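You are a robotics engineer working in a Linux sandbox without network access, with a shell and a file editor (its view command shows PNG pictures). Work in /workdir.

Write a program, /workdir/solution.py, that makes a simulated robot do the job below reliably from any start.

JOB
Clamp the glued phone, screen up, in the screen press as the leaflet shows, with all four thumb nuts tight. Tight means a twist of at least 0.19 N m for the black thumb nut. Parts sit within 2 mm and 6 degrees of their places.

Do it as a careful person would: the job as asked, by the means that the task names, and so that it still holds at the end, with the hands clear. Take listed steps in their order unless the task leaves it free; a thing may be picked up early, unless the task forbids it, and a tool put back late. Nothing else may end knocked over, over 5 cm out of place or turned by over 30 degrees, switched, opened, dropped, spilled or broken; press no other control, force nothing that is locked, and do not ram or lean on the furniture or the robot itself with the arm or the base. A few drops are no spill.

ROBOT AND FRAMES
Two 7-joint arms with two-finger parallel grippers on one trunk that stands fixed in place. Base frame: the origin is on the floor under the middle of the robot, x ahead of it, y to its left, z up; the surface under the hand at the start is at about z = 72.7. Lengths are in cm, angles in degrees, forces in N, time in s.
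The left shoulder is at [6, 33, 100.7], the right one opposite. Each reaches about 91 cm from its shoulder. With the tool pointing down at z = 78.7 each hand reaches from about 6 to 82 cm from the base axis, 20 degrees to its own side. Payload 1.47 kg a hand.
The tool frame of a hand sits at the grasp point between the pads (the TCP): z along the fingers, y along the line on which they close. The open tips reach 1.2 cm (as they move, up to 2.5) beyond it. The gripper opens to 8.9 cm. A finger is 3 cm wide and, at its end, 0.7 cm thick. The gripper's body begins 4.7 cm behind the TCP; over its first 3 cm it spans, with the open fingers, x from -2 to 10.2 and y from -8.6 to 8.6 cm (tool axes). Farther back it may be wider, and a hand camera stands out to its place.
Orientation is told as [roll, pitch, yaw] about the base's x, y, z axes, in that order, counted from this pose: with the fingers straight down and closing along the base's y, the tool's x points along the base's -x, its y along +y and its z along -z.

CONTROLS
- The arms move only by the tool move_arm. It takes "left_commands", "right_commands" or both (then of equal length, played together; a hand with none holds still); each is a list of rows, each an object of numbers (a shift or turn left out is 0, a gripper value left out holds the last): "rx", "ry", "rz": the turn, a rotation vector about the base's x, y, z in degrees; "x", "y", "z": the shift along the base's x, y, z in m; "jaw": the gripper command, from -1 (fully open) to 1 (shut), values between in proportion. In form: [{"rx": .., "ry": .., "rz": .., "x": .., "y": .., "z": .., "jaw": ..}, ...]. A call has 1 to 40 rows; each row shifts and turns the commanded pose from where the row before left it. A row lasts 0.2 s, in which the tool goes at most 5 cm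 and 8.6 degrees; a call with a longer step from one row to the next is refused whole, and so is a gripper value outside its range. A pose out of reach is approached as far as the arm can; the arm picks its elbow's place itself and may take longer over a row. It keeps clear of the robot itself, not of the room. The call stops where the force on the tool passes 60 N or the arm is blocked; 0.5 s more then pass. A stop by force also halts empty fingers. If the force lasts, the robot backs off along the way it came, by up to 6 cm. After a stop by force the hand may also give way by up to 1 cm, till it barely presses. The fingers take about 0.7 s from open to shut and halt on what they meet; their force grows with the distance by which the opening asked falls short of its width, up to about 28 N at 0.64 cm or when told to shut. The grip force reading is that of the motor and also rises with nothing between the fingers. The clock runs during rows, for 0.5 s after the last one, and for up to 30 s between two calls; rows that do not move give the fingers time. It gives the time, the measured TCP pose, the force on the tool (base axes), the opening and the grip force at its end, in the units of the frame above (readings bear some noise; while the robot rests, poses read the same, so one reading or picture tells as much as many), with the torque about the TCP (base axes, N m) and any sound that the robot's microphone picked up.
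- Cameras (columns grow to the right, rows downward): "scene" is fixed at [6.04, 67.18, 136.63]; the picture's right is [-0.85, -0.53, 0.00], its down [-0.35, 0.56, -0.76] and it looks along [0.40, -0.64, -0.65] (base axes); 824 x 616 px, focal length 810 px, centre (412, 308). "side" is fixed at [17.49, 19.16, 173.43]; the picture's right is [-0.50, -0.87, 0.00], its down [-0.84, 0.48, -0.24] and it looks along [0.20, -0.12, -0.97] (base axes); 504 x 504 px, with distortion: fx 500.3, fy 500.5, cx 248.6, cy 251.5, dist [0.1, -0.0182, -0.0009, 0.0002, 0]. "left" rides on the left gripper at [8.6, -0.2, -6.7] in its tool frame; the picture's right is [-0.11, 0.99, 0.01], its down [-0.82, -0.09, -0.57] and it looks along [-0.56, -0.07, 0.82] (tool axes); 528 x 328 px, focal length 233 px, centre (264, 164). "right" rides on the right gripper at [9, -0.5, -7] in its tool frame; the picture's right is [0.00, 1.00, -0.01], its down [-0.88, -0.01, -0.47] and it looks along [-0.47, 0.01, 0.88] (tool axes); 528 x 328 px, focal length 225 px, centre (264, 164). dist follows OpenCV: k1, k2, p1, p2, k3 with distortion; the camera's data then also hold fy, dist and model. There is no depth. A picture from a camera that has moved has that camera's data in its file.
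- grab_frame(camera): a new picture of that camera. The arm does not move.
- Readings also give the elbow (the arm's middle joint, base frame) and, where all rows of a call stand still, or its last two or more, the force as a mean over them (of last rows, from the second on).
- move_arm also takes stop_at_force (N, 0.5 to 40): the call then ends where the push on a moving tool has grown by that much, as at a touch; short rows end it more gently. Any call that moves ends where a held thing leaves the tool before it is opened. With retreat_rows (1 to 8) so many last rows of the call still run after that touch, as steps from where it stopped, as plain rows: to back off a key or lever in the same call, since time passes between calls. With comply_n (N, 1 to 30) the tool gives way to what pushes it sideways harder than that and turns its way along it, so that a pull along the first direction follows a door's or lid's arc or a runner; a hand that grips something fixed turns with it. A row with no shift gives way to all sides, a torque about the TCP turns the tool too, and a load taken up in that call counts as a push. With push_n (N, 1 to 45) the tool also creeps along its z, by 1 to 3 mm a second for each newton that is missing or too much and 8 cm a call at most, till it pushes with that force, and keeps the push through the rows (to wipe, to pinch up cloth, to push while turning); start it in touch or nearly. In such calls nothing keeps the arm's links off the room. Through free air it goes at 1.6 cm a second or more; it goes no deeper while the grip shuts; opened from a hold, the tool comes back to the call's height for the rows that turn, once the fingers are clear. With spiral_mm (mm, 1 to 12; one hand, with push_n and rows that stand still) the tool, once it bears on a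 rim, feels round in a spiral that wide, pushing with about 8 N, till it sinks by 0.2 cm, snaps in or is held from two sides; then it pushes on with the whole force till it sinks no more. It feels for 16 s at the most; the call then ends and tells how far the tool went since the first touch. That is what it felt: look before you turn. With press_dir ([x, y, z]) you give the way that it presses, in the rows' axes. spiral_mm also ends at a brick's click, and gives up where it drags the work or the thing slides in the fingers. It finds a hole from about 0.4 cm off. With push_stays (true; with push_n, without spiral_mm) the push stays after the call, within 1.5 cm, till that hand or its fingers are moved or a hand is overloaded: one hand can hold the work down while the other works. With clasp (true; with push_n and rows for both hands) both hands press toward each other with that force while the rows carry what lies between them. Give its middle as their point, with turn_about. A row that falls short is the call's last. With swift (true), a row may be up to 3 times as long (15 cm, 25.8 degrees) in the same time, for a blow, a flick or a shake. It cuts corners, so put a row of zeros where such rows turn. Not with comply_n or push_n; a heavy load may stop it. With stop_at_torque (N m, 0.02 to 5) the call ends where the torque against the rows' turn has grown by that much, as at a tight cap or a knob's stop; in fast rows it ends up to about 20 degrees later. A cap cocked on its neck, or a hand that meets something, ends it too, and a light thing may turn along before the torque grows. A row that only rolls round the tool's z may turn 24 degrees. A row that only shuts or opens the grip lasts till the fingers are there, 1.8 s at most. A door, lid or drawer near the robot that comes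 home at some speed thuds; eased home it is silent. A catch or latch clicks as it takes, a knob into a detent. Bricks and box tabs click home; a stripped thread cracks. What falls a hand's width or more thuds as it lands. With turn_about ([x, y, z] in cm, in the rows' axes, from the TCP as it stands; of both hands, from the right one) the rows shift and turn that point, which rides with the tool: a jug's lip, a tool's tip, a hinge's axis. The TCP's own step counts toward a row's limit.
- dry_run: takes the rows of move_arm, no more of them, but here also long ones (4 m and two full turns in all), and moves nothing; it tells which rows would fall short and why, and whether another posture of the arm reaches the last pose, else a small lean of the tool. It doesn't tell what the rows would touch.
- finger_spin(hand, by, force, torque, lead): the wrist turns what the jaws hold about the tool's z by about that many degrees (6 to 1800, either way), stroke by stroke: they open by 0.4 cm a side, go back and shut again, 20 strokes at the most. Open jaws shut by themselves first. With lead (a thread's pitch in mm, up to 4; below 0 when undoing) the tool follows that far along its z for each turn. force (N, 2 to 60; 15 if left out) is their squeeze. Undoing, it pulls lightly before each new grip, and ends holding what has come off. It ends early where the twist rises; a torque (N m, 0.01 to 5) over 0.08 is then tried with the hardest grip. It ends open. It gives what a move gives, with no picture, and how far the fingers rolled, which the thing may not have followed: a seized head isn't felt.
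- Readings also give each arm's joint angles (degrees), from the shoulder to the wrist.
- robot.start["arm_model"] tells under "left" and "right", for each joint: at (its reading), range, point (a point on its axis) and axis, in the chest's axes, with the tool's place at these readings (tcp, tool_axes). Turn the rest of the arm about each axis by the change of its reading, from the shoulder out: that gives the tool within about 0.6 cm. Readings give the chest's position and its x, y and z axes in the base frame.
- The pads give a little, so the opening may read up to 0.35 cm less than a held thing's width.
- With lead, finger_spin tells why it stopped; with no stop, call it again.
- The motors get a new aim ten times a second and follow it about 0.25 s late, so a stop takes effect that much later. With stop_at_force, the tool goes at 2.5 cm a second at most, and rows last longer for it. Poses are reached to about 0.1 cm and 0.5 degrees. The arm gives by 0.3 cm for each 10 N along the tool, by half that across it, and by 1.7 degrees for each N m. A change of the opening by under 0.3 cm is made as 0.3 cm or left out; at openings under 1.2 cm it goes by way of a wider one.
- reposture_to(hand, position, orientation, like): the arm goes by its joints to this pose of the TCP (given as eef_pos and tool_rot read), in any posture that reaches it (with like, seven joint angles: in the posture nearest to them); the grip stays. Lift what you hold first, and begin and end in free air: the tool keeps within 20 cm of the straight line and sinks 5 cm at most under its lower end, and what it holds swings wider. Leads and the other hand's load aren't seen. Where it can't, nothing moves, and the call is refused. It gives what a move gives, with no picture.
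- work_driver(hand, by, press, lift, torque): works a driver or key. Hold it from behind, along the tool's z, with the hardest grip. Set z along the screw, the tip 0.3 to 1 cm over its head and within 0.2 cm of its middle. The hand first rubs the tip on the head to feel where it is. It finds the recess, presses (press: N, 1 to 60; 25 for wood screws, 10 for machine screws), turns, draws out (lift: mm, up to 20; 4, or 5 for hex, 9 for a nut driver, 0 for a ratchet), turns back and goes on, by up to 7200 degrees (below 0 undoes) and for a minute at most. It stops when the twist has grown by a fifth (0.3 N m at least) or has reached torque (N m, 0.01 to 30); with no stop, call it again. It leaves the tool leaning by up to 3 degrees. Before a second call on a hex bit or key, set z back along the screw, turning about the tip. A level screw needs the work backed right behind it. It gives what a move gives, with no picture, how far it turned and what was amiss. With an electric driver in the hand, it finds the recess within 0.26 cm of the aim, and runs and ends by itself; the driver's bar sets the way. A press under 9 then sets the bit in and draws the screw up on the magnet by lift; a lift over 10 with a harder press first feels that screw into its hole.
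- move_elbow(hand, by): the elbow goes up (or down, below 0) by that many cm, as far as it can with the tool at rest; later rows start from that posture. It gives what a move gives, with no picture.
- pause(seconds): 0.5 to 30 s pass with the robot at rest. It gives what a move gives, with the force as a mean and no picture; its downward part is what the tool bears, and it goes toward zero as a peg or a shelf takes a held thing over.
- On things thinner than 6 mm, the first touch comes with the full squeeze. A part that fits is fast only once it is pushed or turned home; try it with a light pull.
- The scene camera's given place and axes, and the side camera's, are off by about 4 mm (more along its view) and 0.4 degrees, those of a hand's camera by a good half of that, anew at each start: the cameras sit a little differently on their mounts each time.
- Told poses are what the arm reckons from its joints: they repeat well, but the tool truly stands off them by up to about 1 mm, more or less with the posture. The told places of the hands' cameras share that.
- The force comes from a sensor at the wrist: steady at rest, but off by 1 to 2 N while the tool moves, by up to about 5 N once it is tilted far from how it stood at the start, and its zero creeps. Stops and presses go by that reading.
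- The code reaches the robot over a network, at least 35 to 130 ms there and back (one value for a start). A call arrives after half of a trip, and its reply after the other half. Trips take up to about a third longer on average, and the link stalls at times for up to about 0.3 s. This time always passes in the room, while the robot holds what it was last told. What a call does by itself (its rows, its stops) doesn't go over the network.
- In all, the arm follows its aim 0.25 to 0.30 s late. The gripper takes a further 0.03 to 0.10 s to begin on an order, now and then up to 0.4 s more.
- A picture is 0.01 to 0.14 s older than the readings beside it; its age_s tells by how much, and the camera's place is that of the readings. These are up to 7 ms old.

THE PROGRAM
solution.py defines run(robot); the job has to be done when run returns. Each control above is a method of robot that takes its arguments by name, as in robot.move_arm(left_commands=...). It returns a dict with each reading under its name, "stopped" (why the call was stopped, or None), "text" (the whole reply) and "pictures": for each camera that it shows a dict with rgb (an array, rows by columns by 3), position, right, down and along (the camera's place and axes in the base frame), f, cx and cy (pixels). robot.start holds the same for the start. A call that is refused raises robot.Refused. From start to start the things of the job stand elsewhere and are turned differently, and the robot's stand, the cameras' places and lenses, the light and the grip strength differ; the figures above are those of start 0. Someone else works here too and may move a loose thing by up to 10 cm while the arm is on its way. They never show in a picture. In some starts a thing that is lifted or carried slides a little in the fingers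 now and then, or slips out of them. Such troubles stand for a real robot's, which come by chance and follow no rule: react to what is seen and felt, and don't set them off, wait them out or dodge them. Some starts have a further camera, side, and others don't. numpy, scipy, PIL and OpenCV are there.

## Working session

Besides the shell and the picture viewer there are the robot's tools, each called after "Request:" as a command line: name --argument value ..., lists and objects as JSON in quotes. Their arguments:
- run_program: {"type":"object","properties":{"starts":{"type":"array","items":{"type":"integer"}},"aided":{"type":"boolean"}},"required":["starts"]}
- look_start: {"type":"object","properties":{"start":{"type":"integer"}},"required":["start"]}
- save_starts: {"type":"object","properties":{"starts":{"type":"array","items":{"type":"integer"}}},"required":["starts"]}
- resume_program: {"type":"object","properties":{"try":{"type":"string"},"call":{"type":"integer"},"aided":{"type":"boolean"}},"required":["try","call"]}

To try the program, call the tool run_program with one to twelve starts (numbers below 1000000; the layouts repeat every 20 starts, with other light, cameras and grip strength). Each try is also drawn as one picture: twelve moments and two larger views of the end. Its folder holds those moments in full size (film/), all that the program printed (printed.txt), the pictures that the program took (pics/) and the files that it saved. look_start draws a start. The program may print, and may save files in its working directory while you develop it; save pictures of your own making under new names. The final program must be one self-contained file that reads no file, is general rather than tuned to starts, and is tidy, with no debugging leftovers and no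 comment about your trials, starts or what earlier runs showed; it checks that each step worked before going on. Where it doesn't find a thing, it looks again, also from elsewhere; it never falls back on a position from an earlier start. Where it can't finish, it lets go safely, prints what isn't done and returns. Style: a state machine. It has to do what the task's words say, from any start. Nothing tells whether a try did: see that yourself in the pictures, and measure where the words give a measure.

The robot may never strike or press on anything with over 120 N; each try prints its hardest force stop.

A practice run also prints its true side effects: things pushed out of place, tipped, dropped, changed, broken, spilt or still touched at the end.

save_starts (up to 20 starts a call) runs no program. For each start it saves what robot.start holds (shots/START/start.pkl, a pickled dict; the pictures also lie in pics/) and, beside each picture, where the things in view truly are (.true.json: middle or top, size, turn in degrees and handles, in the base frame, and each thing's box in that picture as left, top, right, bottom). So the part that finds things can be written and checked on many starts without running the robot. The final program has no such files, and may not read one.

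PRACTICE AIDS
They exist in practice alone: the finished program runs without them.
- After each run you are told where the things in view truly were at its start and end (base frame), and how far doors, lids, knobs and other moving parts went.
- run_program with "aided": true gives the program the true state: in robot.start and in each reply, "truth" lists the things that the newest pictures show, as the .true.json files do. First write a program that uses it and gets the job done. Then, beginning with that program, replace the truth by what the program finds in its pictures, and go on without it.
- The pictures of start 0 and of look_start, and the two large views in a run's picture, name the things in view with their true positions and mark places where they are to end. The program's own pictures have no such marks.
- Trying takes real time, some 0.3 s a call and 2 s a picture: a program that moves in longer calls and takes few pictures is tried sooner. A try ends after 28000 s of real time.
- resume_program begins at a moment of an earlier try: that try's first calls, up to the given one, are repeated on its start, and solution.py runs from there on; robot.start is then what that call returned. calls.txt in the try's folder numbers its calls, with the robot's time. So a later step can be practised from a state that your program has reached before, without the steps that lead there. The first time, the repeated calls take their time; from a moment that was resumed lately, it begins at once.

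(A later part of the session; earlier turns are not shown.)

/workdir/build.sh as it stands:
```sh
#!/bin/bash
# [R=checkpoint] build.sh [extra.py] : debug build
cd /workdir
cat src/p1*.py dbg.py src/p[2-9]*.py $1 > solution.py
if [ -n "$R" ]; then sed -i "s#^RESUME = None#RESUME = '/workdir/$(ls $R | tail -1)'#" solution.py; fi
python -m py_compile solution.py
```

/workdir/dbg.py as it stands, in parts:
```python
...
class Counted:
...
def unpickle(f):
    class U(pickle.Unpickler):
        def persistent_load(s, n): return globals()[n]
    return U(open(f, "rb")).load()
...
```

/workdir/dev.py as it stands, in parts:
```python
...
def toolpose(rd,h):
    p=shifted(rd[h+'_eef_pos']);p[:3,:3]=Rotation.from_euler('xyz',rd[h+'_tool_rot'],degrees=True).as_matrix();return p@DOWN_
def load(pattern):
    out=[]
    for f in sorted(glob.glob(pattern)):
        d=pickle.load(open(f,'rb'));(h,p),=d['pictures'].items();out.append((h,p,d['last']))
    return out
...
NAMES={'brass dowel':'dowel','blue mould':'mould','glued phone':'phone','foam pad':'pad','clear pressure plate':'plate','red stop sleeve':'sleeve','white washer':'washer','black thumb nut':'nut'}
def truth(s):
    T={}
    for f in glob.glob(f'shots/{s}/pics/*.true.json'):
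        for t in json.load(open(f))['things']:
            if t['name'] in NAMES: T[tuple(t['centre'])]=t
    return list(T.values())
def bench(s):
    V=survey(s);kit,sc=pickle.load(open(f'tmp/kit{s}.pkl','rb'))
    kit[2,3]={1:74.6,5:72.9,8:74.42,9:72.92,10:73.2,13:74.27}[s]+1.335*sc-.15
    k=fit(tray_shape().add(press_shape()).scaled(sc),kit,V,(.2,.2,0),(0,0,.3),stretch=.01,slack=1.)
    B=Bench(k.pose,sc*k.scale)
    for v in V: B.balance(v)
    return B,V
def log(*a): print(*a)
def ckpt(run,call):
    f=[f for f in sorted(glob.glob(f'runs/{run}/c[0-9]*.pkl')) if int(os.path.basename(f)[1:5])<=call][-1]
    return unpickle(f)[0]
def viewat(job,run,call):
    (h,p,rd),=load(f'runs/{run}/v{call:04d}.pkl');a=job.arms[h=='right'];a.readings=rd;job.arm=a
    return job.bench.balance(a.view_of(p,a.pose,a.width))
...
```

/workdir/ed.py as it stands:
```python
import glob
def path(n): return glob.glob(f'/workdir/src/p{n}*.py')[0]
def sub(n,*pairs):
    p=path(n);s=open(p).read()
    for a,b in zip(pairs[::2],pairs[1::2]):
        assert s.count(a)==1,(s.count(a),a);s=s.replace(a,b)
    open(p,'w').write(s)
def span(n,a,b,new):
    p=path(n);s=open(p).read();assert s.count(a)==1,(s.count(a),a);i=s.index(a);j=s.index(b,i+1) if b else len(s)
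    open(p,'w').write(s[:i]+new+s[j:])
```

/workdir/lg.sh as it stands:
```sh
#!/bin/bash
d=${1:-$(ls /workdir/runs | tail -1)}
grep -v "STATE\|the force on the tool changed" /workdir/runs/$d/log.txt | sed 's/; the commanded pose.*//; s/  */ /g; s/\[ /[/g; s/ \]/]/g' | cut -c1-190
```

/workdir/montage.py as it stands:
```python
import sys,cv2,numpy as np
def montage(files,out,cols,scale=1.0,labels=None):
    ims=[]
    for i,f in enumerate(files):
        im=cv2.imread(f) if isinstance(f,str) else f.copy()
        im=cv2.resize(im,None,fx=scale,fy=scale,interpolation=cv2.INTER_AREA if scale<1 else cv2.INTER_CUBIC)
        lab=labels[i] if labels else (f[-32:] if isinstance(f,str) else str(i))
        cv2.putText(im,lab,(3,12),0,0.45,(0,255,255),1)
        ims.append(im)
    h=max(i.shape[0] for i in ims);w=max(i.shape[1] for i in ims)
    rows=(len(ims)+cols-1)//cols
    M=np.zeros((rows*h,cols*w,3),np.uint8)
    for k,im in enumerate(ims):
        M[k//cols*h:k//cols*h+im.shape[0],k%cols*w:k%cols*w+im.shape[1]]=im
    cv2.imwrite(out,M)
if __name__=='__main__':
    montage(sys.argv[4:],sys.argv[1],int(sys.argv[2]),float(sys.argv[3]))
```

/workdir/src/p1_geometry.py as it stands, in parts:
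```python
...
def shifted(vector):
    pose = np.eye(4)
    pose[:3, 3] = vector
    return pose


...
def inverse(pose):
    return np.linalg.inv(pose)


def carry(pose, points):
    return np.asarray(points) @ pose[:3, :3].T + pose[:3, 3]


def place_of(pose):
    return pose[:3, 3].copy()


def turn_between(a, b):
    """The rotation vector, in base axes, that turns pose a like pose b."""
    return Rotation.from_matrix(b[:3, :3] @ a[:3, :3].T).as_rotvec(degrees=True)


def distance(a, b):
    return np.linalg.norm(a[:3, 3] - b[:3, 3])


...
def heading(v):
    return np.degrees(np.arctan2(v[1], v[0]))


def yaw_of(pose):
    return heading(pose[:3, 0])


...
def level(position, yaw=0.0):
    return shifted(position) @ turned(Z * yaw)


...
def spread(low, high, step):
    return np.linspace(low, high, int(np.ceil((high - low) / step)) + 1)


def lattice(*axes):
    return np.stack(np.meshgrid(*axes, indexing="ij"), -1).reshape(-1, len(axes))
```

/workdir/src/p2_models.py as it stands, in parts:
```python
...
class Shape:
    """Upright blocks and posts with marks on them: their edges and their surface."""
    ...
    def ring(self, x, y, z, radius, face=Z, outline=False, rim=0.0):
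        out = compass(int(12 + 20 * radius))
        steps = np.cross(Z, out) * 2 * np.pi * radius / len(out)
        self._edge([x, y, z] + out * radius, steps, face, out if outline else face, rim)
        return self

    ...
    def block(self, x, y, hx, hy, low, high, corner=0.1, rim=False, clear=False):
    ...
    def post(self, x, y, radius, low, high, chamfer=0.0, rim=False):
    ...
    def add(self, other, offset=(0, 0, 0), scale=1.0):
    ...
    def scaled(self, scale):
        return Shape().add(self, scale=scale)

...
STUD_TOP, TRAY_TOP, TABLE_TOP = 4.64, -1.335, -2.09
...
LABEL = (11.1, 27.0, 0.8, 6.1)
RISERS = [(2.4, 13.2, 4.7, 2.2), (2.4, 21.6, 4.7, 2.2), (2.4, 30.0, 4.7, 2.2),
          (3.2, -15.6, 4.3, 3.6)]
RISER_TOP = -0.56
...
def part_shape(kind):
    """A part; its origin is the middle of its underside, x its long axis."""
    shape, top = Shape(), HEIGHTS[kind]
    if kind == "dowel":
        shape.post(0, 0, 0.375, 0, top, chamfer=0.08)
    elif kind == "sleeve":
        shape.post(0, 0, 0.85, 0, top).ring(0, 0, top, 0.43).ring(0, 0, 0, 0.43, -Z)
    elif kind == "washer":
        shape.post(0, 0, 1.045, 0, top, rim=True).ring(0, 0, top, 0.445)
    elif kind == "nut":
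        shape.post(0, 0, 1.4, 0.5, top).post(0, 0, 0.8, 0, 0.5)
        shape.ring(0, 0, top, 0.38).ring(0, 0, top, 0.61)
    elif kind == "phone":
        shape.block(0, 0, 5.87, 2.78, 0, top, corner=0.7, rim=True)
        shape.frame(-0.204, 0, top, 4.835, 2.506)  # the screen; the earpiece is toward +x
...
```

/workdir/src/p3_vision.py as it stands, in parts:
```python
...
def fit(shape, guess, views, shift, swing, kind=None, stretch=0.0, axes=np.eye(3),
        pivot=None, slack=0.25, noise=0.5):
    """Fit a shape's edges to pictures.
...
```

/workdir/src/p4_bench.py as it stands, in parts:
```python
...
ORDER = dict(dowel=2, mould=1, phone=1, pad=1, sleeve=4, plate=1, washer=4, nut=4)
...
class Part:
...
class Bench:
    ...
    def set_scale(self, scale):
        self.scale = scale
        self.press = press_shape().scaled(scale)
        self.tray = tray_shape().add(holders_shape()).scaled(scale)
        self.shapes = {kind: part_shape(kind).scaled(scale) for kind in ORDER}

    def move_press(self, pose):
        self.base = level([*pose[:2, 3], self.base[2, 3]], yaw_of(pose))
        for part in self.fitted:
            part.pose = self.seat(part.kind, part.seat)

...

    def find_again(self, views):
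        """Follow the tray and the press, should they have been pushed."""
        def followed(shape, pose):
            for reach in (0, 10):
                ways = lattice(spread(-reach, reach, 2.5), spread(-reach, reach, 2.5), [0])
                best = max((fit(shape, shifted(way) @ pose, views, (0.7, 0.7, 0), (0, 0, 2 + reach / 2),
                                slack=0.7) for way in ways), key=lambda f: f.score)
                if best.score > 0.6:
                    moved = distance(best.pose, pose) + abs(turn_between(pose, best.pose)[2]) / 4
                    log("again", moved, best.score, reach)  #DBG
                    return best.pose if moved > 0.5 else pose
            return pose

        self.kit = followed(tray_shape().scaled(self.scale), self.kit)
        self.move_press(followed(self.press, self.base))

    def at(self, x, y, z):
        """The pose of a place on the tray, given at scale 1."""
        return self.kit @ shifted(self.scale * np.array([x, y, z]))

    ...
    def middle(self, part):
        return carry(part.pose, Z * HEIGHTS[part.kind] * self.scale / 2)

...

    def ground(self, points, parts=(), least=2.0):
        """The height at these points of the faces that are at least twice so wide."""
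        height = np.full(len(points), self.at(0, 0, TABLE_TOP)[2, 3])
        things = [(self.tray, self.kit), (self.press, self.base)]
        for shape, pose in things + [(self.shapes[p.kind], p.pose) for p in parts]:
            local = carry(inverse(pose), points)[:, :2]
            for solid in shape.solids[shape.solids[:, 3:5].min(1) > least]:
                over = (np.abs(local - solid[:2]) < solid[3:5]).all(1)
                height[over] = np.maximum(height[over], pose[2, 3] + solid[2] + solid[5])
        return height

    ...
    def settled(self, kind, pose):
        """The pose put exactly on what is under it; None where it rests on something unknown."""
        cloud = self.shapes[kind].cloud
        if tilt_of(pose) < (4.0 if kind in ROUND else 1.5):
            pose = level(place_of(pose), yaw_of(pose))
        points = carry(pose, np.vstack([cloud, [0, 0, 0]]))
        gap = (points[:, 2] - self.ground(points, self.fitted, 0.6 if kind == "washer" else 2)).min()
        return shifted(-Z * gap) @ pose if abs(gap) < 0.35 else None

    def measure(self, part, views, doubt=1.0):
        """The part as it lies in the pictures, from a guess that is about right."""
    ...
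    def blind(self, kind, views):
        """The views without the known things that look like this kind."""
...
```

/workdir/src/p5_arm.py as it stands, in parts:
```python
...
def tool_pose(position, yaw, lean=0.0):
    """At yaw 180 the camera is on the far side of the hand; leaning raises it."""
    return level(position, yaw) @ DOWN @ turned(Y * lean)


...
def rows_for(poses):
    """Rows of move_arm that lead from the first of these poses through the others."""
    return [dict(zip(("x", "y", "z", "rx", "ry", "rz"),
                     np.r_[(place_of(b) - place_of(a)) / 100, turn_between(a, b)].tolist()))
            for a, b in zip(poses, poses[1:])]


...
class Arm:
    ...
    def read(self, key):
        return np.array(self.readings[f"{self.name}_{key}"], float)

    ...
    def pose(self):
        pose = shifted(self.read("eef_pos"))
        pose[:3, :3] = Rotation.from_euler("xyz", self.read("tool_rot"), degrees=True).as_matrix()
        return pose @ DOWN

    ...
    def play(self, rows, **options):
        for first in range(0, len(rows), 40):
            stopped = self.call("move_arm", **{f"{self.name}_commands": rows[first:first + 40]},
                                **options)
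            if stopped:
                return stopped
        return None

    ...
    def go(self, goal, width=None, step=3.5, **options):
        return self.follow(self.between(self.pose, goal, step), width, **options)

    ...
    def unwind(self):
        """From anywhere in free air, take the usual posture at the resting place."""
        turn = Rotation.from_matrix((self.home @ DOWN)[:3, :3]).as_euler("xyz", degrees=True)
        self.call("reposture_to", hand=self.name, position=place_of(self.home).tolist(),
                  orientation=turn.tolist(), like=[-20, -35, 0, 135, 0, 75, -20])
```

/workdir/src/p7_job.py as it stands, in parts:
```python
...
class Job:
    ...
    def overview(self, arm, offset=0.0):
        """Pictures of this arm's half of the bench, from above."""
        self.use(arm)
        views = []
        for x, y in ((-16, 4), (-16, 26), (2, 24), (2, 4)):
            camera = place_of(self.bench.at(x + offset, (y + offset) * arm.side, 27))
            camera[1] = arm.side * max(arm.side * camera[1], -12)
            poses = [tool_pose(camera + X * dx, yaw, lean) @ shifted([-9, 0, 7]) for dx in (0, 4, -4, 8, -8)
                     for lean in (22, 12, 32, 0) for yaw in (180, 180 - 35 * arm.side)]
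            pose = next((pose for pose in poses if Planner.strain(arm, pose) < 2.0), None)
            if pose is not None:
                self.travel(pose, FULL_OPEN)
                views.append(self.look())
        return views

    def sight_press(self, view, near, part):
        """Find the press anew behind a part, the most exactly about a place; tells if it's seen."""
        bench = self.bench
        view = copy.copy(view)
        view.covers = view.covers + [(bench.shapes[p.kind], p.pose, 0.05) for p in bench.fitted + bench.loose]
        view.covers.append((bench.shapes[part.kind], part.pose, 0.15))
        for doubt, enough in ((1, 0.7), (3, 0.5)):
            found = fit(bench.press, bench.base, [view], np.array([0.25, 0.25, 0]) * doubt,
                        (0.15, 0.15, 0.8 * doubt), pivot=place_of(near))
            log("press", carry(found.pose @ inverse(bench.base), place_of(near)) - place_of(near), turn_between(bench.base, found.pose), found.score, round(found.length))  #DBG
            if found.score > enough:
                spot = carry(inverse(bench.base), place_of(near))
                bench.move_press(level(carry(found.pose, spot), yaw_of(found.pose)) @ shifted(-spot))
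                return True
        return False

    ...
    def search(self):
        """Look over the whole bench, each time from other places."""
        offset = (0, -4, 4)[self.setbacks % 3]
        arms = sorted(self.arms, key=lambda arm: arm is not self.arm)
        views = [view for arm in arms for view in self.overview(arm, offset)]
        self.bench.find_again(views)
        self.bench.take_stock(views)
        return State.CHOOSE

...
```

View /workdir/tmp/m.png

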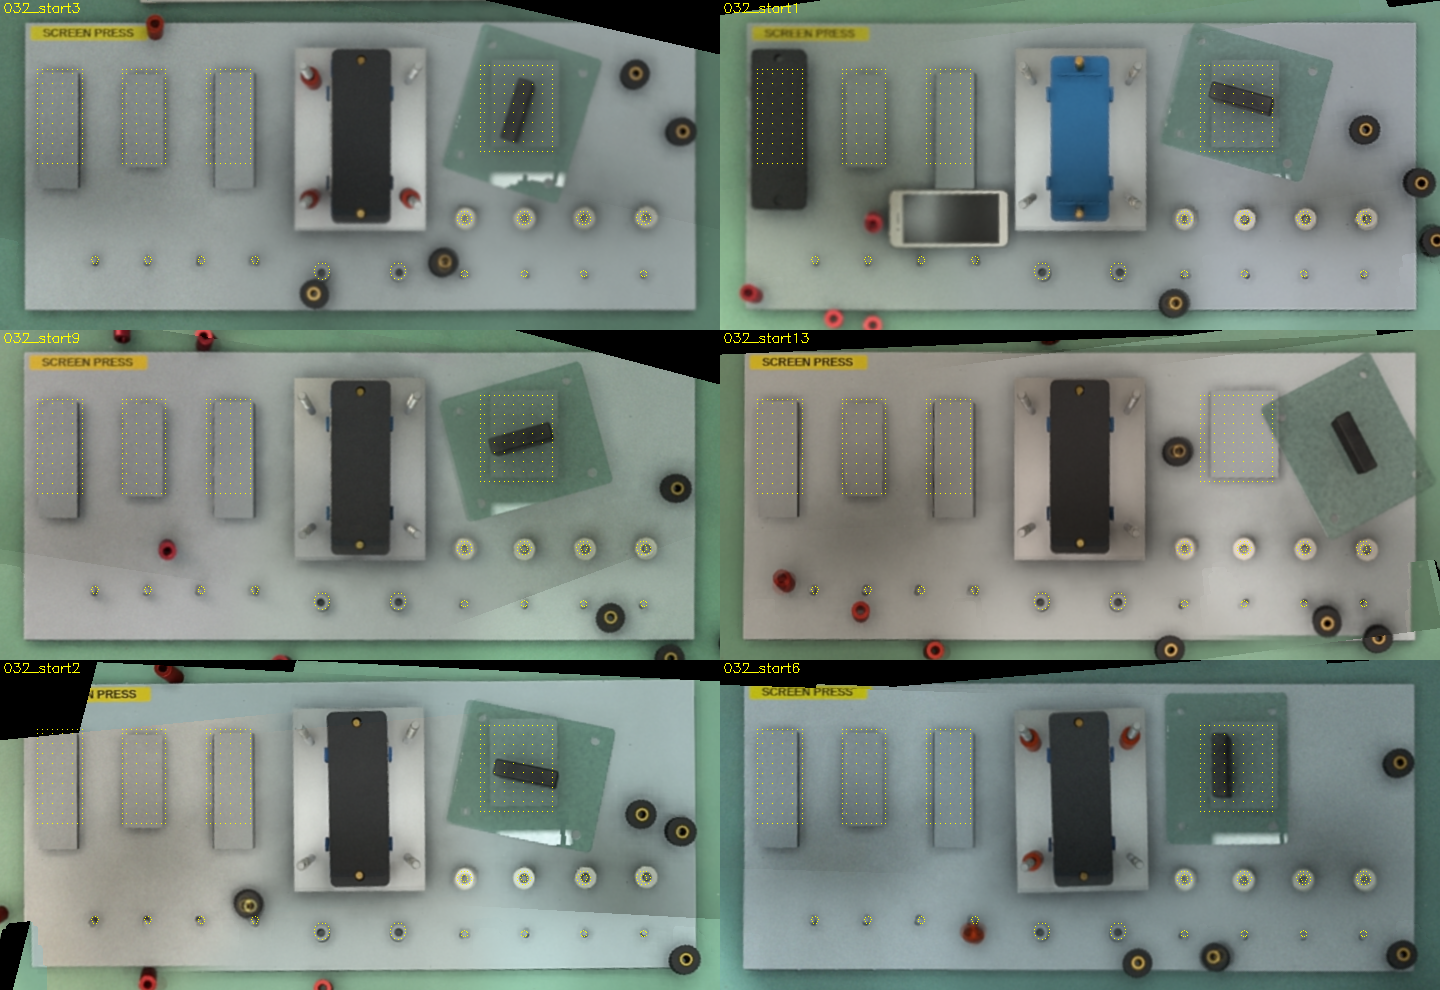

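```bash
cd /workdir && ./lg.sh 032_start6 | grep -B4 -A1 "fell short" | cut -c1-200; ./lg.sh 032_start6 | grep "wring" | awk '{printf "%s%s:%s ", $1,$3,$4}'; echo; ./lg.sh 032_start6 | grep -B1 -A5 "SLID" | cut -c1-160; ./lg.sh 032_start17 | grep -B1 -A5 "413. SLID" | cut -c1-160; cat > t18.py <<'E'
from dev import *
R=[(1.2,12.55,5.9,1.95),(2.0,21.35,4.7,1.95),(1.2,30.05,5.9,1.95),(3.6,-16.4,4.4,3.4)]
for r,a,b in (('032_start3',357,376),('032_start13',389,408)):
    job=ckpt(r,60);B=job.bench
    V=[viewat(job,r,int(f[-8:-4])) for f in sorted(glob.glob(f'runs/{r}/v*.pkl')) if a<int(f[-8:-4])<=b]
    K=fit(B.press,B.kit,V,(.3,.3,0),(0,0,.01),slack=.7).pose
    for q in R:
        S=Shape().block(0,0,*q[2:],TRAY_TOP,RISER_TOP,rim=True).scaled(B.scale)
        f=fit(S,K@shifted(np.array([*q[:2],0])*B.scale),V,(.2,.2,0),(0,0,.3),stretch=.02,slack=.7);print(place_of(inverse(K)@f.pose)/B.scale,round(f.scale,3),round(f.score,2))
E
python t18.py
```

```text
[840] stroke [-0.07 0.11 0.05] 45 [-2.9 6. 1.9] 0.011 2.76 1527.1
[844] stroke [0.13 0.15 0.01] 45 [3.7 9.1 -0.1] -0.008 2.76 1539.3
[848] stroke [-0.22 -0.35 -0.01] 45 [-13.6 -1.4 7.8] -0.005 2.72 1550.2
[850] short [64.2 -6.64 80.98] [63.62 -6.23 81.12] [0.39 0.14 1.05] [-8.3 54.7 49.3 79.5 -43.4 65.5 -138.8]
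[850] SETBACK the hand fell short 
[869] again 0.195 0.906 0
[696]-5.0:-0.01 [697]-10.1:0.01 [698]-15.0:-0.01 [699]-20.2:-0.02 [700]-25.0:0.021 [701]-30.099:0.021 [702]-35.2:0.022 [703]-40.3:0.001 [711]-4.7:0.02 [712]-9.8:-0.01 [713]-15.0:0.0 [714]-19.7:-0.01 [715]-24.6:-0.01 [716]-29.8:-0.02 [717]-34.7:0.008 [718]-40.0:0.008 [726]-4.6:0.27 [799]-4.4:0.36 [891]-4.8:0.01 [892]-10.2:0.022 [893]-15.2:-0.009 [894]-19.901:0.011 [895]-25.201:0.001 [896]-30.201:0.011 [897]-34.901:0.001 [898]-39.901:-0.009 [899]-45.001:0.011 [917]-4.6:0.0 [918]-9.9:0.01 [919]-14.9:-0.01 [920]-19.8:0.01 [921]-24.5:-0.01 [922]-30.0:-0.0 [923]-34.6:0.0 [924]-40.0:0.0 [925]-44.6:0.01 [939]-4.7:0.15 [940]-7.5:0.21 [941]-9.3:0.089 [942]-13.9:-0.04 [943]-18.8:0.3 [1004]-4.6:-0.02 [1005]-9.5:-0.02 [1006]-14.7:-0.0 [1007]-19.8:-0.011 [1008]-24.7:0.009 [1009]-29.7:0.009 [1010]-34.7:0.01 [1011]-39.6:0.019 [1012]-44.7:0.019 [1025]-4.9:0.019 [1026]-10.0:0.01 [1027]-15.0:-0.01 [1028]-20.1:-0.0 [1029]-25.2:-0.0 [1030]-30.1:-0.0 [1031]-35.0:0.001 [1032]-40.2:0.012 [1040]-4.8:0.03 [1041]-10.0:-0.02 [1042]-14.8:0.02 [1043]-19.9:-0.009 [1044]-24.9:0.031 [1045]-29.7:-0.02 [1046]-34.6:-0.0 [1047]-40.0:0.021 [1055]-4.7:0.03 [1056]-10.0:0.03 [1057]-14.6:0.139 [1058]-17.9:0.139 [1059]-21.4:0.231 [1060]-22.7:0.089 [1061]-27.1:0.33 [1070]-4.399:0.212 [1071]-5.8:0.301 [1078]-4.199:0.149 [1079]-7.099:0.409 [1086]-4.099:0.293 
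[490] held [0.02 -0.06 0.02] [0.05 0.02 -0.] 0.504 [0.27 -0.04 0.21] [-0.01 0.36 -0.06] 0.944
[490] SLID
[490] press [0.05 0.21 0.] [-0.08 0.13 0.08] 0.871 804
[493] held [-0.01 0.04 -0.02] [-0.06 0.01 0.02] 0.935 [0.02 0.04 -0.07] [-0.08 0.01 0.06] 0.938
[493] press [0.03 -0.01 0.] [-0.03 0.02 0.04] 0.878 659
[497] entry [0.07 0.01 4.53] [0.16 0.09 -0.] depth 4.753 [-0.7 -1.1 3.3] 897.3
[498] sunk [0.08 0.01 4.53] [0.06 -0.01 -0.] depth 4.753 [-0.5 -1.8 5.4] 903.1
[413] held [-0.05 -0.01 -0.08] [0.68 -2.11 0.19] 0.741 [-0.29 0. -0.25] [0.65 -2.23 0.18] 0.939
[413] SLID
[413] press [0.09 0.09 0.] [0.02 -0.34 -0.02] 0.856 912
[416] held [-0.02 -0.01 -0.02] [0.02 -0.11 -0.06] 0.95 [-0.01 -0.01 -0.03] [0.01 -0.13 -0.07] 0.946
[416] press [-0.01 0.02 0.] [0.14 -0.29 -0.01] 0.792 957
[425] entry [-0.06 -0.03 2.17] [0. 0.23 0.03] depth 2.854 [0.5 0.8 -1.4] 770.3
[426] sunk [0.07 0.03 0.15] [0.16 -0.18 0.03] depth 2.854 [0. 0.8 3.7] 774.4
[ 1.04 12.64  0.  ] 0.978 0.85
[ 2.01 21.65  0.  ] 0.973 0.81
[ 1.15 30.21  0.  ] 0.988 0.9
[  3.76 -16.48   0.  ] 0.987 0.83
[ 1.01 12.58  0.  ] 0.978 0.83
[ 1.95 21.6   0.  ] 0.984 0.93
[ 1.02 30.08  0.  ] 0.981 0.93
[  3.59 -16.55   0.  ] 0.986 0.94
```

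```bash
cd /workdir && ./lg.sh 032_start6 | grep -A4 "fell short" | cut -c1-200; ./lg.sh 032_start6 | sed -n '/\[82[0-9]\]/,/\[850\]/p' | grep stroke; python - <<'E'
from dev import *
for r,a in (('032_start6',640),('032_start17',550)):
  for f in sorted(glob.glob(f'runs/{r}/c*.pkl')):
    c=int(os.path.basename(f)[1:5])
    if c>a and ('TIGHTEN' in f or 'PICK' in f or 'RECOV' in f):
        j=unpickle(f)[0];print(os.path.basename(f),j.arm.name,j.arm.read('joint angles').round(),j.arm.read('elbow').round(),place_of(j.arm.pose).round(),place_of(j.bench.base)[:2],round(yaw_of(j.bench.base),1))
print([(j['range']) for j in pickle.load(open('shots/0/start.pkl','rb'))['arm_model']['left']['joints']])
E
```

```text
[850] SETBACK the hand fell short 
[869] again 0.195 0.906 0
[869] again 0.534 0.626 0
[869] stock nut [41.5 -24.09 74.48] t0 q0.91
[875] stroke [-0.11 0.21 0.07] 43 [-4.9 -0.7 2.1] 0.011 2.76 1614.2
[836] stroke [-0.04 0.15 0.03] 44 [-0.5 2.9 0.2] 0.02 2.88 1515.7
[840] stroke [-0.07 0.11 0.05] 45 [-2.9 6. 1.9] 0.011 2.76 1527.1
[844] stroke [0.13 0.15 0.01] 45 [3.7 9.1 -0.1] -0.008 2.76 1539.3
[848] stroke [-0.22 -0.35 -0.01] 45 [-13.6 -1.4 7.8] -0.005 2.72 1550.2
c0658_TIGHTEN.pkl right [ 19.  18.  18. 114.  -7.  50.  11.] [ 19. -27. 127.] [48. -3. 86.] [ 57.81 -10.7 ] -0.3
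c0731_PICK.pkl right [  -9.   26.   43.  110.  -22.   52. -144.] [ 22. -32. 125.] [52. -6. 86.] [ 57.63 -10.73] -0.2
c0757_TIGHTEN.pkl right [ 7. 32. 12. 93. -7. 56.  7.] [ 26. -29. 123.] [ 63. -16.  86.] [ 57.75 -10.74] -0.4
c0804_PICK.pkl right [ -12.   37.   37.   92.  -25.   59. -143.] [ 27. -34. 122.] [ 63. -16.  86.] [ 57.62 -10.76] -0.5
c0831_TIGHTEN.pkl right [  5.  42.  28.  79. -21.  64.   7.] [ 29. -28. 119.] [64. -6. 86.] [ 57.79 -10.93] -0.7
c0850_RECOVER.pkl right [  -8.   55.   49.   80.  -43.   66. -139.] [ 32. -33. 115.] [64. -7. 81.] [ 57.79 -10.93] -0.7
c0869_TIGHTEN.pkl left [-81. -35. 121. 102.  19.  44.  36.] [  8.  13. 123.] [ 50. -11.  93.] [ 58.13 -10.96] -1.5
c0948_PICK.pkl right [   1.   44.   34.   79.  -25.   64. -128.] [ 29. -30. 119.] [64. -6. 86.] [ 57.85 -10.85] -2.3
c0971_TIGHTEN.pkl right [  3.  13.  18. 120.  -6.  47.  -2.] [ 18. -31. 128.] [ 52. -15.  86.] [ 58.05 -10.76] -2.3
c1065_TIGHTEN.pkl right [ -10.   15.   33.  120.  -11.   48. -128.] [ 18. -32. 128.] [ 52. -15.  86.] [ 57.88 -10.76] -2.3
c1073_TIGHTEN.pkl right [   3.   45.   30.   81.  -24.   61. -141.] [ 30. -29. 118.] [64. -6. 83.] [ 57.88 -10.76] -2.3
c1081_TIGHTEN.pkl right [  -7.   37.   29.   94.  -21.   55. -140.] [ 27. -33. 122.] [ 63. -16.  83.] [ 57.88 -10.76] -2.3
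c0561_TIGHTEN.pkl right [ 12.  30.  32. 100. -19.  56.  12.] [ 24. -26. 124.] [50.  3. 86.] [55.62 -2.22] -6.0
c0621_PICK.pkl right [  -3.   37.   52.  100.  -33.   60. -118.] [ 26. -30. 122.] [50.  3. 86.] [55.46 -2.27] -6.1
c0640_TIGHTEN.pkl right [  4.  34.  26.  91. -16.  58.  11.] [ 26. -29. 122.] [61. -8. 86.] [55.61 -2.15] -6.0
c0689_PICK.pkl right [ -10.   42.   46.   89.  -32.   63. -128.] [ 28. -33. 120.] [61. -8. 86.] [55.5 -2.2] -5.7
c0715_TIGHTEN.pkl right [  9.  50.  38.  69. -30.  70.   8.] [ 30. -26. 116.] [62.  2. 86.] [55.64 -2.1 ] -6.0
c0760_PICK.pkl right [   0.   57.   60.   75.  -48.   75. -132.] [ 32. -28. 115.] [58.  5. 86.] [55.53 -2.18] -6.1
c0782_TIGHTEN.pkl right [-21.  14.  53. 128. -17.  34.   4.] [ 17. -33. 128.] [49. -6. 86.] [55.69 -2.08] -6.2
c0826_TIGHTEN.pkl right [ -25.   30.   63.  115.  -33.   55. -133.] [ 23. -36. 125.] [49. -6. 86.] [55.55 -2.15] -6.1
c0833_TIGHTEN.pkl right [   2.   56.   50.   71.  -42.   71. -139.] [ 32. -28. 114.] [62.  2. 84.] [55.55 -2.15] -6.1
c0843_TIGHTEN.pkl right [ -12.   46.   50.   90.  -38.   62. -123.] [ 30. -34. 119.] [61. -7. 83.] [55.55 -2.15] -6.1Traceback (most recent call last):
  File "<stdin>", line 7, in <module>
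KeyError: 'joints'
```

```bash
cd /workdir && cat > x1.py <<'E'
def run(robot):
    robot = Counted(robot)
    print([j["range"] for j in robot.start["arm_model"]["right"]["joint"]] if "joint" in robot.start["arm_model"]["right"] else str(robot.start["arm_model"]["right"].get("range")))
    arm = Arm(robot, "right")
    arm.go(shifted([0, -30, 0]) @ arm.pose); arm.unwind()
    T = [tool_pose([63.6, -6.2, 88], 345 - 7.5 * n) for n in range(40)]
    arm.go(shifted(Z * 8) @ T[20]); arm.go(T[20]); arm.go(T[0])
    def say(n, t): print(n, (place_of(arm.pose) - place_of(t)), turn_between(t, arm.pose).round(1), arm.read("joint angles").round(), arm.readings["t"])
    say("start", T[0])
    for k in range(3):
        for s, t in ((1, T[-1]), (-1, T[0])):
            z = arm.pose[:3, 2] * 22.5 * s
            try: arm.play([dict(rx=z[0], ry=z[1], rz=z[2])] * 13)
            except robot.Refused as e: print(e)
            say("roll", t)
    for k in range(3):
        for S in (T, T[::-1]):
            arm.play(rows_for([arm.pose] + S[3::3]), swift=True); say("swift", S[-1])
E
./build.sh x1.py
```

```text
(no output)
```

Request:
run_program --starts '[6]'

```text
start 6: the program ran to its end; ended at 56 s after 17 calls; force stops 0; side effects: none; picture: runs/033_start6/film.png
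truly, at the start (base frame, cm): brass dowel middle [42.3, 10.3, 75.2], turned 64.0 degrees; brass dowel middle [56.9, -35.7, 75.2], turned -67.0 degrees; blue mould middle [60.1, 3.3, 75.1], turned 89.0 degrees; glued phone middle [60.1, 12.5, 75.1], turned 88.0 degrees; foam pad middle [59.7, 20.3, 75.0], turned -92.0 degrees; clear pressure plate middle [60.5, -25.6, 76.2], turned 89.0 degrees; red stop sleeve middle [40.4, 20.2, 74.1], turned 15.0 degrees; white washer middle [49.4, -21.0, 74.9], turned 96.0 degrees; red stop sleeve middle [69.1, -13.3, 74.8], turned 52.0 degrees; white washer middle [49.2, -27.2, 74.9], turned -92.0 degrees; red stop sleeve middle [44.3, 0.7, 74.8], turned 166.0 degrees; white washer middle [49.1, -33.2, 74.9], turned -108.0 degrees; red stop sleeve middle [49.4, 24.3, 74.8], turned -115.0 degrees; white washer middle [48.9, -39.4, 74.9], turned 77.0 degrees; black thumb nut middle [40.8, -15.9, 74.6], turned 147.0 degrees; black thumb nut middle [41.3, -24.1, 74.6], turned 60.0 degrees
truly, at the end (base frame, cm): brass dowel middle [42.3, 10.3, 75.2], turned 64.0 degrees; brass dowel middle [56.9, -35.7, 75.2], turned -67.0 degrees; blue mould middle [60.1, 3.3, 75.1], turned 89.0 degrees; glued phone middle [60.1, 12.5, 75.1], turned 88.0 degrees; foam pad middle [59.7, 20.3, 75.0], turned -92.0 degrees; clear pressure plate middle [60.5, -25.6, 76.2], turned 89.0 degrees; red stop sleeve middle [40.4, 20.2, 74.1], turned 15.0 degrees; white washer middle [49.4, -21.0, 74.9], turned 96.0 degrees; red stop sleeve middle [69.1, -13.3, 74.8], turned 52.0 degrees; white washer middle [49.2, -27.2, 74.9], turned -92.0 degrees; red stop sleeve middle [44.3, 0.7, 74.8], turned 166.0 degrees; white washer middle [49.1, -33.2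, 74.9], turned -108.0 degrees; red stop sleeve middle [49.4, 24.3, 74.8], turned -115.0 degrees; white washer middle [48.9, -39.4, 74.9], turned 77.0 degrees; black thumb nut middle [40.8, -15.9, 74.6], turned 147.0 degrees; black thumb nut middle [41.3, -24.1, 74.6], turned 60.0 degrees
[[-175.0, 175.0], [-116.0, 118.0], [-175.0, 175.0], [-3.0, 181.0], [-175.0, 175.0], [-95.0, 178.0], [-175.0, 175.0]]
start [-0.03 -0.07 -0.03] [-0.1 -0.2  0.2] [  -9.   49.   53.   78.  -40.   72. -120.] 17.0
roll [ 0.01 -0.03 -0.03] [-0.1 -0.2 -0.2] [ 22.  37.   4.  80.  -3.  64. 154.] 20.2
roll [-0.06  0.06 -0.04] [-0.4 -0.1  0.2] [  -9.   49.   53.   77.  -40.   72. -119.] 23.4
roll [-0.02  0.04  0.03] [-0.4  0.2  0. ] [ 22.  37.   4.  79.  -3.  64. 154.] 26.6
roll [-0.06  0.06  0.06] [-0.3 -0.   0.3] [ -10.   50.   54.   77.  -41.   73. -119.] 29.9
roll [-0.02 -0.04  0.  ] [-0.4 -0.1 -0.1] [ 23.  37.   3.  79.  -2.  64. 154.] 33.0
roll [ 0.04  0.01 -0.05] [-0.5 -0.2  0.2] [  -9.   50.   54.   77.  -41.   73. -119.] 36.4
swift [-0.04 -0.13  0.02] [ 0.   0.  -0.4] [ 23.  37.   3.  80.  -2.  64. 154.] 39.6
swift [-0.01  0.1   0.04] [0.  0.  0.5] [ -10.   50.   54.   77.  -41.   73. -119.] 42.8
swift [-0.03 -0.01  0.01] [ 0.1 -0.1 -0.6] [ 23.  37.   3.  80.  -2.  63. 154.] 46.0
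swift [ 0.02 -0.04 -0.01] [0.1 0.2 0.7] [ -10.   50.   54.   77.  -40.   73. -120.] 49.1
swift [0.01 0.09 0.02] [ 0.   0.  -0.4] [ 22.  37.   4.  79.  -2.  64. 154.] 52.5
swift [ 0.05  0.   -0.02] [0.  0.1 0.3] [ -10.   50.   55.   77.  -41.   73. -119.] 55.7
```

```bash
cd /workdir && sed -n '843,851p' runs/032_start6/calls.txt | cut -c1-250; grep -h "stop:" runs/032_start*/log.txt | sed 's/\[[0-9]*\]//; s/[0-9.]\+/N/g; s/left/H/; s/right/H/' | sort | uniq -c | sort -rn | head -20; python - <<'E'
from dev import *
import collections
R=collections.defaultdict(list)
for s in list(range(20)):
    T=truth(s);W=np.array([t['centre'] for t in T if NAMES[t['name']]=='washer'])
    W=W[np.argsort(-W[:,1])];d=W[0]-W[-1];sc=np.linalg.norm(d)/17.91;yaw=heading(d)-90
    K=level(W[0],yaw)@shifted(-sc*np.array([-7.8,-10.45,0]))
    out=[]
    for t in T:
        p=carry(inverse(K),t['centre']);k=NAMES[t['name']];R[k].append(p[:2])
        if t['tilt']>3: out.append((k,t['tilt'],tuple(p[:2].round().astype(int).tolist())))
    print(s,place_of(K)[:2].round(),round(yaw),round(sc,2),out)
for k,v in R.items(): print(k,np.min(v,0).round(),np.max(v,0).round())
E
```

```text
843 1534.1 s move_arm
844 1539.3 s move_arm
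845 1540.7 s move_arm
846 1544.7 s move_arm
847 1546.3 s move_arm
848 1550.2 s move_arm
849 1551.7 s move_arm
850 1555.7 s move_arm
851 1556.7 s move_arm
     61    stop: stopped in row N (H hand): the force on the tool changed by as much as was asked; the commanded pose now lies on the row's line, as far along as the tool got
     17    stop: stopped in row N (H hand): it sank and bears again, or is held from two sides; the commanded pose is now the measured one
     16    stop: stopped in row N (H hand): the torque grew by the amount asked; the commanded pose is now the measured one
      3    stop: stopped in row N (H hand): the arm was blocked; the commanded pose is now the measured one
      1    stop: stopped in row N (H hand): the force on the tool passed its limit at N N (the readings are from after the stop); the commanded pose is now the measured one
0 [50.  1.] -1 1.01 []
1 [69. -5.] -4 1.04 []
2 [48.  6.] -1 1.0 []
3 [60. -6.] 14 1.03 []
4 [67.  1.] 7 1.03 []
5 [ 60. -16.] -13 0.98 [('dowel', 90, (13, 2))]
6 [ 58. -10.] -2 1.03 []
7 [43.  4.] 3 1.01 []
8 [ 50. -18.] -5 0.98 [('dowel', 90, (-14, -35)), ('nut', 9, (-13, -15))]
9 [52. -3.] 10 0.96 [('sleeve', 90, (14, 23))]
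10 [ 63. -10.] 3 0.99 [('sleeve', 90, (14, 21))]
11 [ 51. -12.] -6 0.96 []
12 [60. -6.] 11 0.96 [('plate', 5, (7, -21))]
13 [51. -8.] -8 1.02 [('sleeve', 90, (14, 3))]
14 [64.  1.] -13 0.98 [('plate', 5, (3, -20)), ('nut', 10, (-17, 0))]
15 [55. -8.] -8 1.01 []
16 [47.  2.] -2 0.99 [('plate', 5, (2, -22)), ('nut', 10, (-18, -3))]
17 [56. -2.] -6 1.04 [('nut', 9, (-19, 21))]
18 [48. -8.] -7 1.03 []
19 [ 69. -11.] 8 0.99 []
dowel [-19. -36.] [13. 35.]
mould [-1. 11.] [ 2. 14.]
phone [-0. 20.] [ 4. 23.]
pad [ 1. 29.] [ 1. 31.]
plate [  1. -32.] [  7. -15.]
sleeve [-19. -21.] [14. 36.]
washer [ -8. -29.] [ -7. -10.]
nut [-19. -37.] [ 7. 21.]
```

```bash
cd /workdir && cp -r src src_bak2 && python - <<'E'
from ed import *
sub(2,'''RISERS = [(2.4, 13.2, 4.7, 2.2), (2.4, 21.6, 4.7, 2.2), (2.4, 30.0, 4.7, 2.2),
          (3.2, -15.6, 4.3, 3.6)]''','''RISERS = [(1.05, 12.6, 5.8, 1.92), (2.0, 21.6, 4.62, 1.92), (1.05, 30.1, 5.8, 1.92),
          (3.65, -16.5, 4.35, 3.35)]''',
'shape.post(0, 0, 0.85, 0, top).ring(0, 0, top, 0.43).ring(0, 0, 0, 0.43, -Z)','shape.post(0, 0, 0.85, 0, top, rim=True).ring(0, 0, top, 0.43).ring(0, 0, 0, 0.43, -Z)')
sub(4,'least=2.0','least=1.5','0.6 if kind == "washer" else 2)','0.6 if kind == "washer" else 1.5)')
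E
python - <<'E'
from dev import *
r='032_start2'
F=[f for f in sorted(glob.glob(f'runs/{r}/v*.pkl')) if 30<int(f[-8:-4])<=49]
montage([load(f)[0][1]['rgb'][...,::-1] for f in F],'tmp/m.png',3,.8,[f[-8:-4]+str(toolpose(load(f)[0][2],load(f)[0][0])[:3,3].round()) for f in F])
E
cat > t19.py <<'E'
# regression of the close measurement on all first pick pictures
from dev import *
import collections
from multiprocessing import Pool
def one(f):
    r=f.split('/')[1];c=int(os.path.basename(f)[1:5]);job=unpickle(f)[0];B=job.bench;B.set_scale(B.scale);p=job.move.part
    cs=[k for k in range(c+1,c+6) if os.path.exists(f'runs/{r}/v{k:04d}.pkl')][:2]
    V=B.blind(p.kind,[viewat(job,r,k) for k in cs[:1]]);rng=np.random.default_rng(c);out=[]
    for k in range(6):
        g=Part(p.kind,shifted([*rng.normal(size=2)*.2,0])@p.pose)
        s=B.measure(g,V,2.0);out.append([*(B.middle(s)-B.middle(p)),s.quality,*s.detail])
    return p.kind,r,c,np.array(out)
R=Pool(8).map(one,sorted(glob.glob(f'runs/{sys.argv[1]}*/c*PICK.pkl')))
for k in ORDER:
    A=[x for x in R if x[0]==k]
    if not A: continue
    q=np.vstack([x[3] for x in A]);print(k,len(A),'quality pct',np.percentile(q[:,3],[0,5,25,50]),'edge',np.percentile(q[:,4],[0,5,50]),'colour',np.percentile(q[:,5],[0,5,50]))
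    for x in A:
        if x[3][:,3].min()<.5 or np.ptp(x[3][:,:3],axis=0).max()>.15: print('   ',x[1],x[2],x[3][:,3],np.ptp(x[3][:,:3],axis=0))
E
nproc; OMP_NUM_THREADS=1 python t19.py 032
```

```text
2
dowel 18 quality pct [0.61 0.65 0.78 0.89] edge [0.62 0.64 0.94] colour [0.66 0.68 0.78]
mould 9 quality pct [0.81 0.81 0.88 0.93] edge [0.9  0.9  0.96] colour [0.86 0.86 0.88]
phone 10 quality pct [0.87 0.87 0.92 0.95] edge [0.93 0.93 0.97] colour [0.75 0.75 0.8 ]
pad 6 quality pct [0.94 0.95 0.96 0.96] edge [0.97 0.97 0.98] colour [0.94 0.94 0.95]
sleeve 26 quality pct [0.79 0.81 0.85 0.92] edge [0.89 0.91 0.97] colour [0.63 0.66 0.7 ]
plate 3 quality pct [0.62 0.62 0.75 0.79] edge [0.78 0.79 0.89] colour [0.82 0.82 0.91]
    032_start17 403 [0.75 0.75 0.62 0.68 0.68 0.62] [0.2  0.11 0.13]
washer 8 quality pct [0.65 0.65 0.75 0.79] edge [0.85 0.86 0.89] colour [0.62 0.63 0.73]
    032_start6 533 [0.8  0.79 0.8  0.84 0.79 0.84] [0.19 0.01 0.35]
nut 8 quality pct [0.93 0.93 0.94 1.  ] edge [0.97 0.97 1.  ] colour [0.65 0.65 0.74]
```

View /workdir/tmp/m.png

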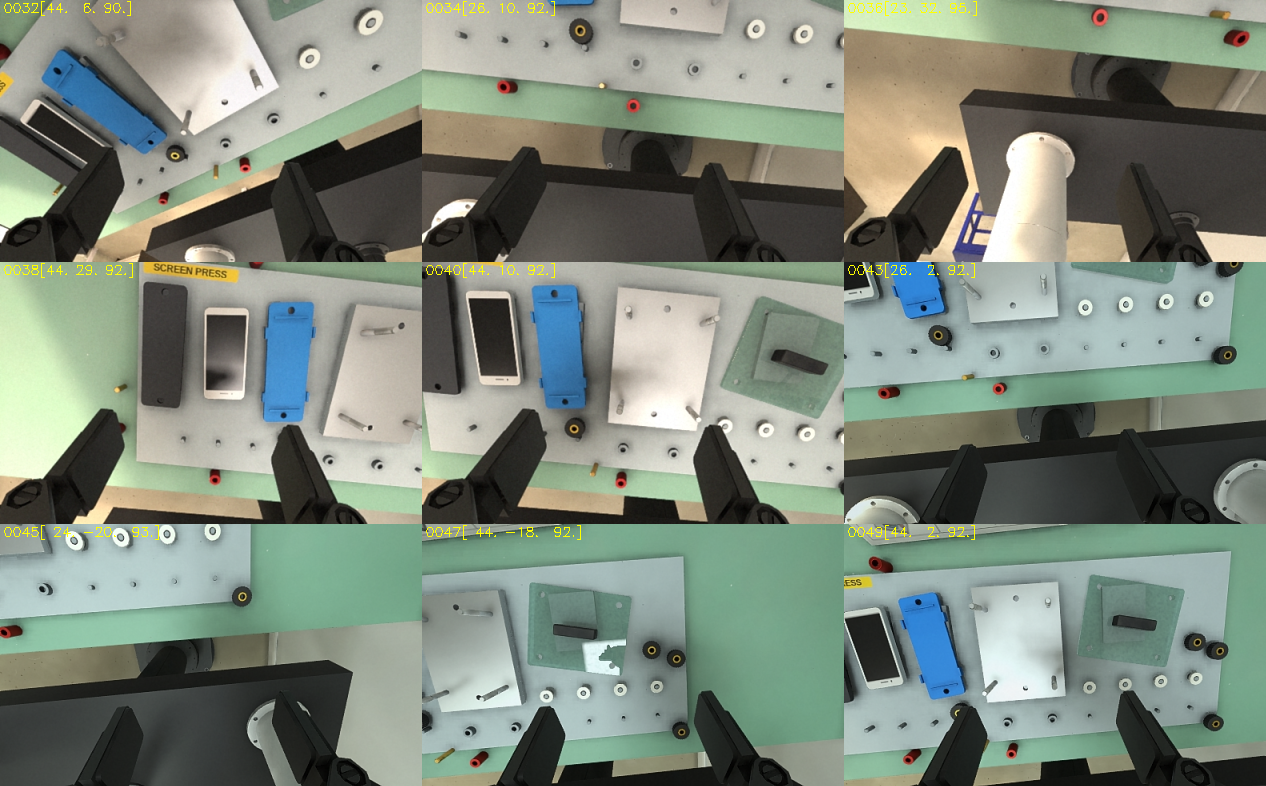

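```bash
cd /workdir && python - <<'E'
from ed import *
span(4,'    def find_again','    def at(self','''    def covered(self, view):
        """The view, told of the parts that may stand between the camera and the press."""
        view = copy.copy(view)
        view.covers = view.covers + [(self.shapes[p.kind], p.pose, 0.05) for p in self.fitted + self.loose]
        return view

    def find_press(self, views):
        """Follow the press, should it have been pushed on its tray."""
        stack = Shape().add(self.press)
        for part in self.fitted:
            stack.add(self.shapes[part.kind], place_of(inverse(self.base) @ part.pose))
        for reach in (0, 10):
            ways = lattice(spread(-reach, reach, 2.5), spread(-reach, reach, 2.5), [0])
            best = max((fit(stack, shifted(way) @ self.base, views, (0.7, 0.7, 0), (0, 0, 2 + reach / 2),
                            slack=0.7) for way in ways), key=lambda found: found.score)
            log("again", place_of(best.pose) - place_of(self.base), turn_between(self.base, best.pose)[2], best.score, reach)  #DBG
            if best.score > 0.6:
                break
        moved = distance(best.pose, self.base) + abs(turn_between(self.base, best.pose)[2]) / 4
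        if best.score > 0.5 and moved > 0.5:
            self.move_press(best.pose)

''')
sub(7,'self.bench.find_again(views)','self.bench.find_press(views)',
'''        view = copy.copy(view)
        view.covers = view.covers + [(bench.shapes[p.kind], p.pose, 0.05) for p in bench.fitted + bench.loose]
        view.covers.append((bench.shapes[part.kind], part.pose, 0.15))
''','''        view = copy.copy(view)
        view.covers = view.covers + [(bench.shapes[p.kind], p.pose, 0.05) for p in bench.fitted + bench.loose]
        view.covers.append((bench.shapes[part.kind], part.pose, 0.15))
''',
'((-16, 4), (-16, 26), (2, 24), (2, 4))','((-7, 6), (-7, 28), (8, 26), (8, 4))')
span(4,'    def covered','    def find_press','')
E
cat > t14.py <<'E'
from dev import *
for r,a,b in (('032_start3',273,292),('032_start3',357,376),('032_start1',175,194),('032_start9',237,256),('032_start6',850,869),('032_start2',32,49)):
    job=ckpt(r,a);B=job.bench;B.set_scale(B.scale)
    V=[viewat(job,r,int(f[-8:-4])) for f in sorted(glob.glob(f'runs/{r}/v*.pkl')) if a<int(f[-8:-4])<=b]
    t=time.time();B.find_press(V)
    if a in (357,32): B.move_press(shifted([4,-6,0])@B.base);B.find_press(V);print(time.time()-t)
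E
python t14.py
```

```text
again [ 0.21 -0.23  0.  ] 0.08148561352655104 0.7417254879953157 0
again [ 0.29 -0.1   0.  ] 0.01979403559613127 0.7521947653209394 0
again [-1.14  1.17  0.  ] 0.444653293992054 0.2650734928568361 0
again [-3.7   5.91  0.  ] 0.024630342472625136 0.7545942087937761 10
73.88960790634155
again [0.01 0.11 0.  ] 0.18705811357716287 0.8236083162419863 0
again [ 0.07 -0.08  0.  ] 0.08090034771351198 0.8139902750282991 0
again [ 0.4  -0.26  0.  ] -0.7987870133472994 0.5057730866507099 0
again [ 0.41 -0.26  0.  ] -0.8120641091459563 0.5106909359098328 10
again [0.01 0.09 0.  ] 0.2826553952766689 0.9039954096827191 0
again [-1.35 -0.15  0.  ] 0.2320711519143818 0.3534624217987672 0
again [-3.98  6.11  0.  ] 0.28237138855098537 0.9077477257453065 10
23.53804659843445
```

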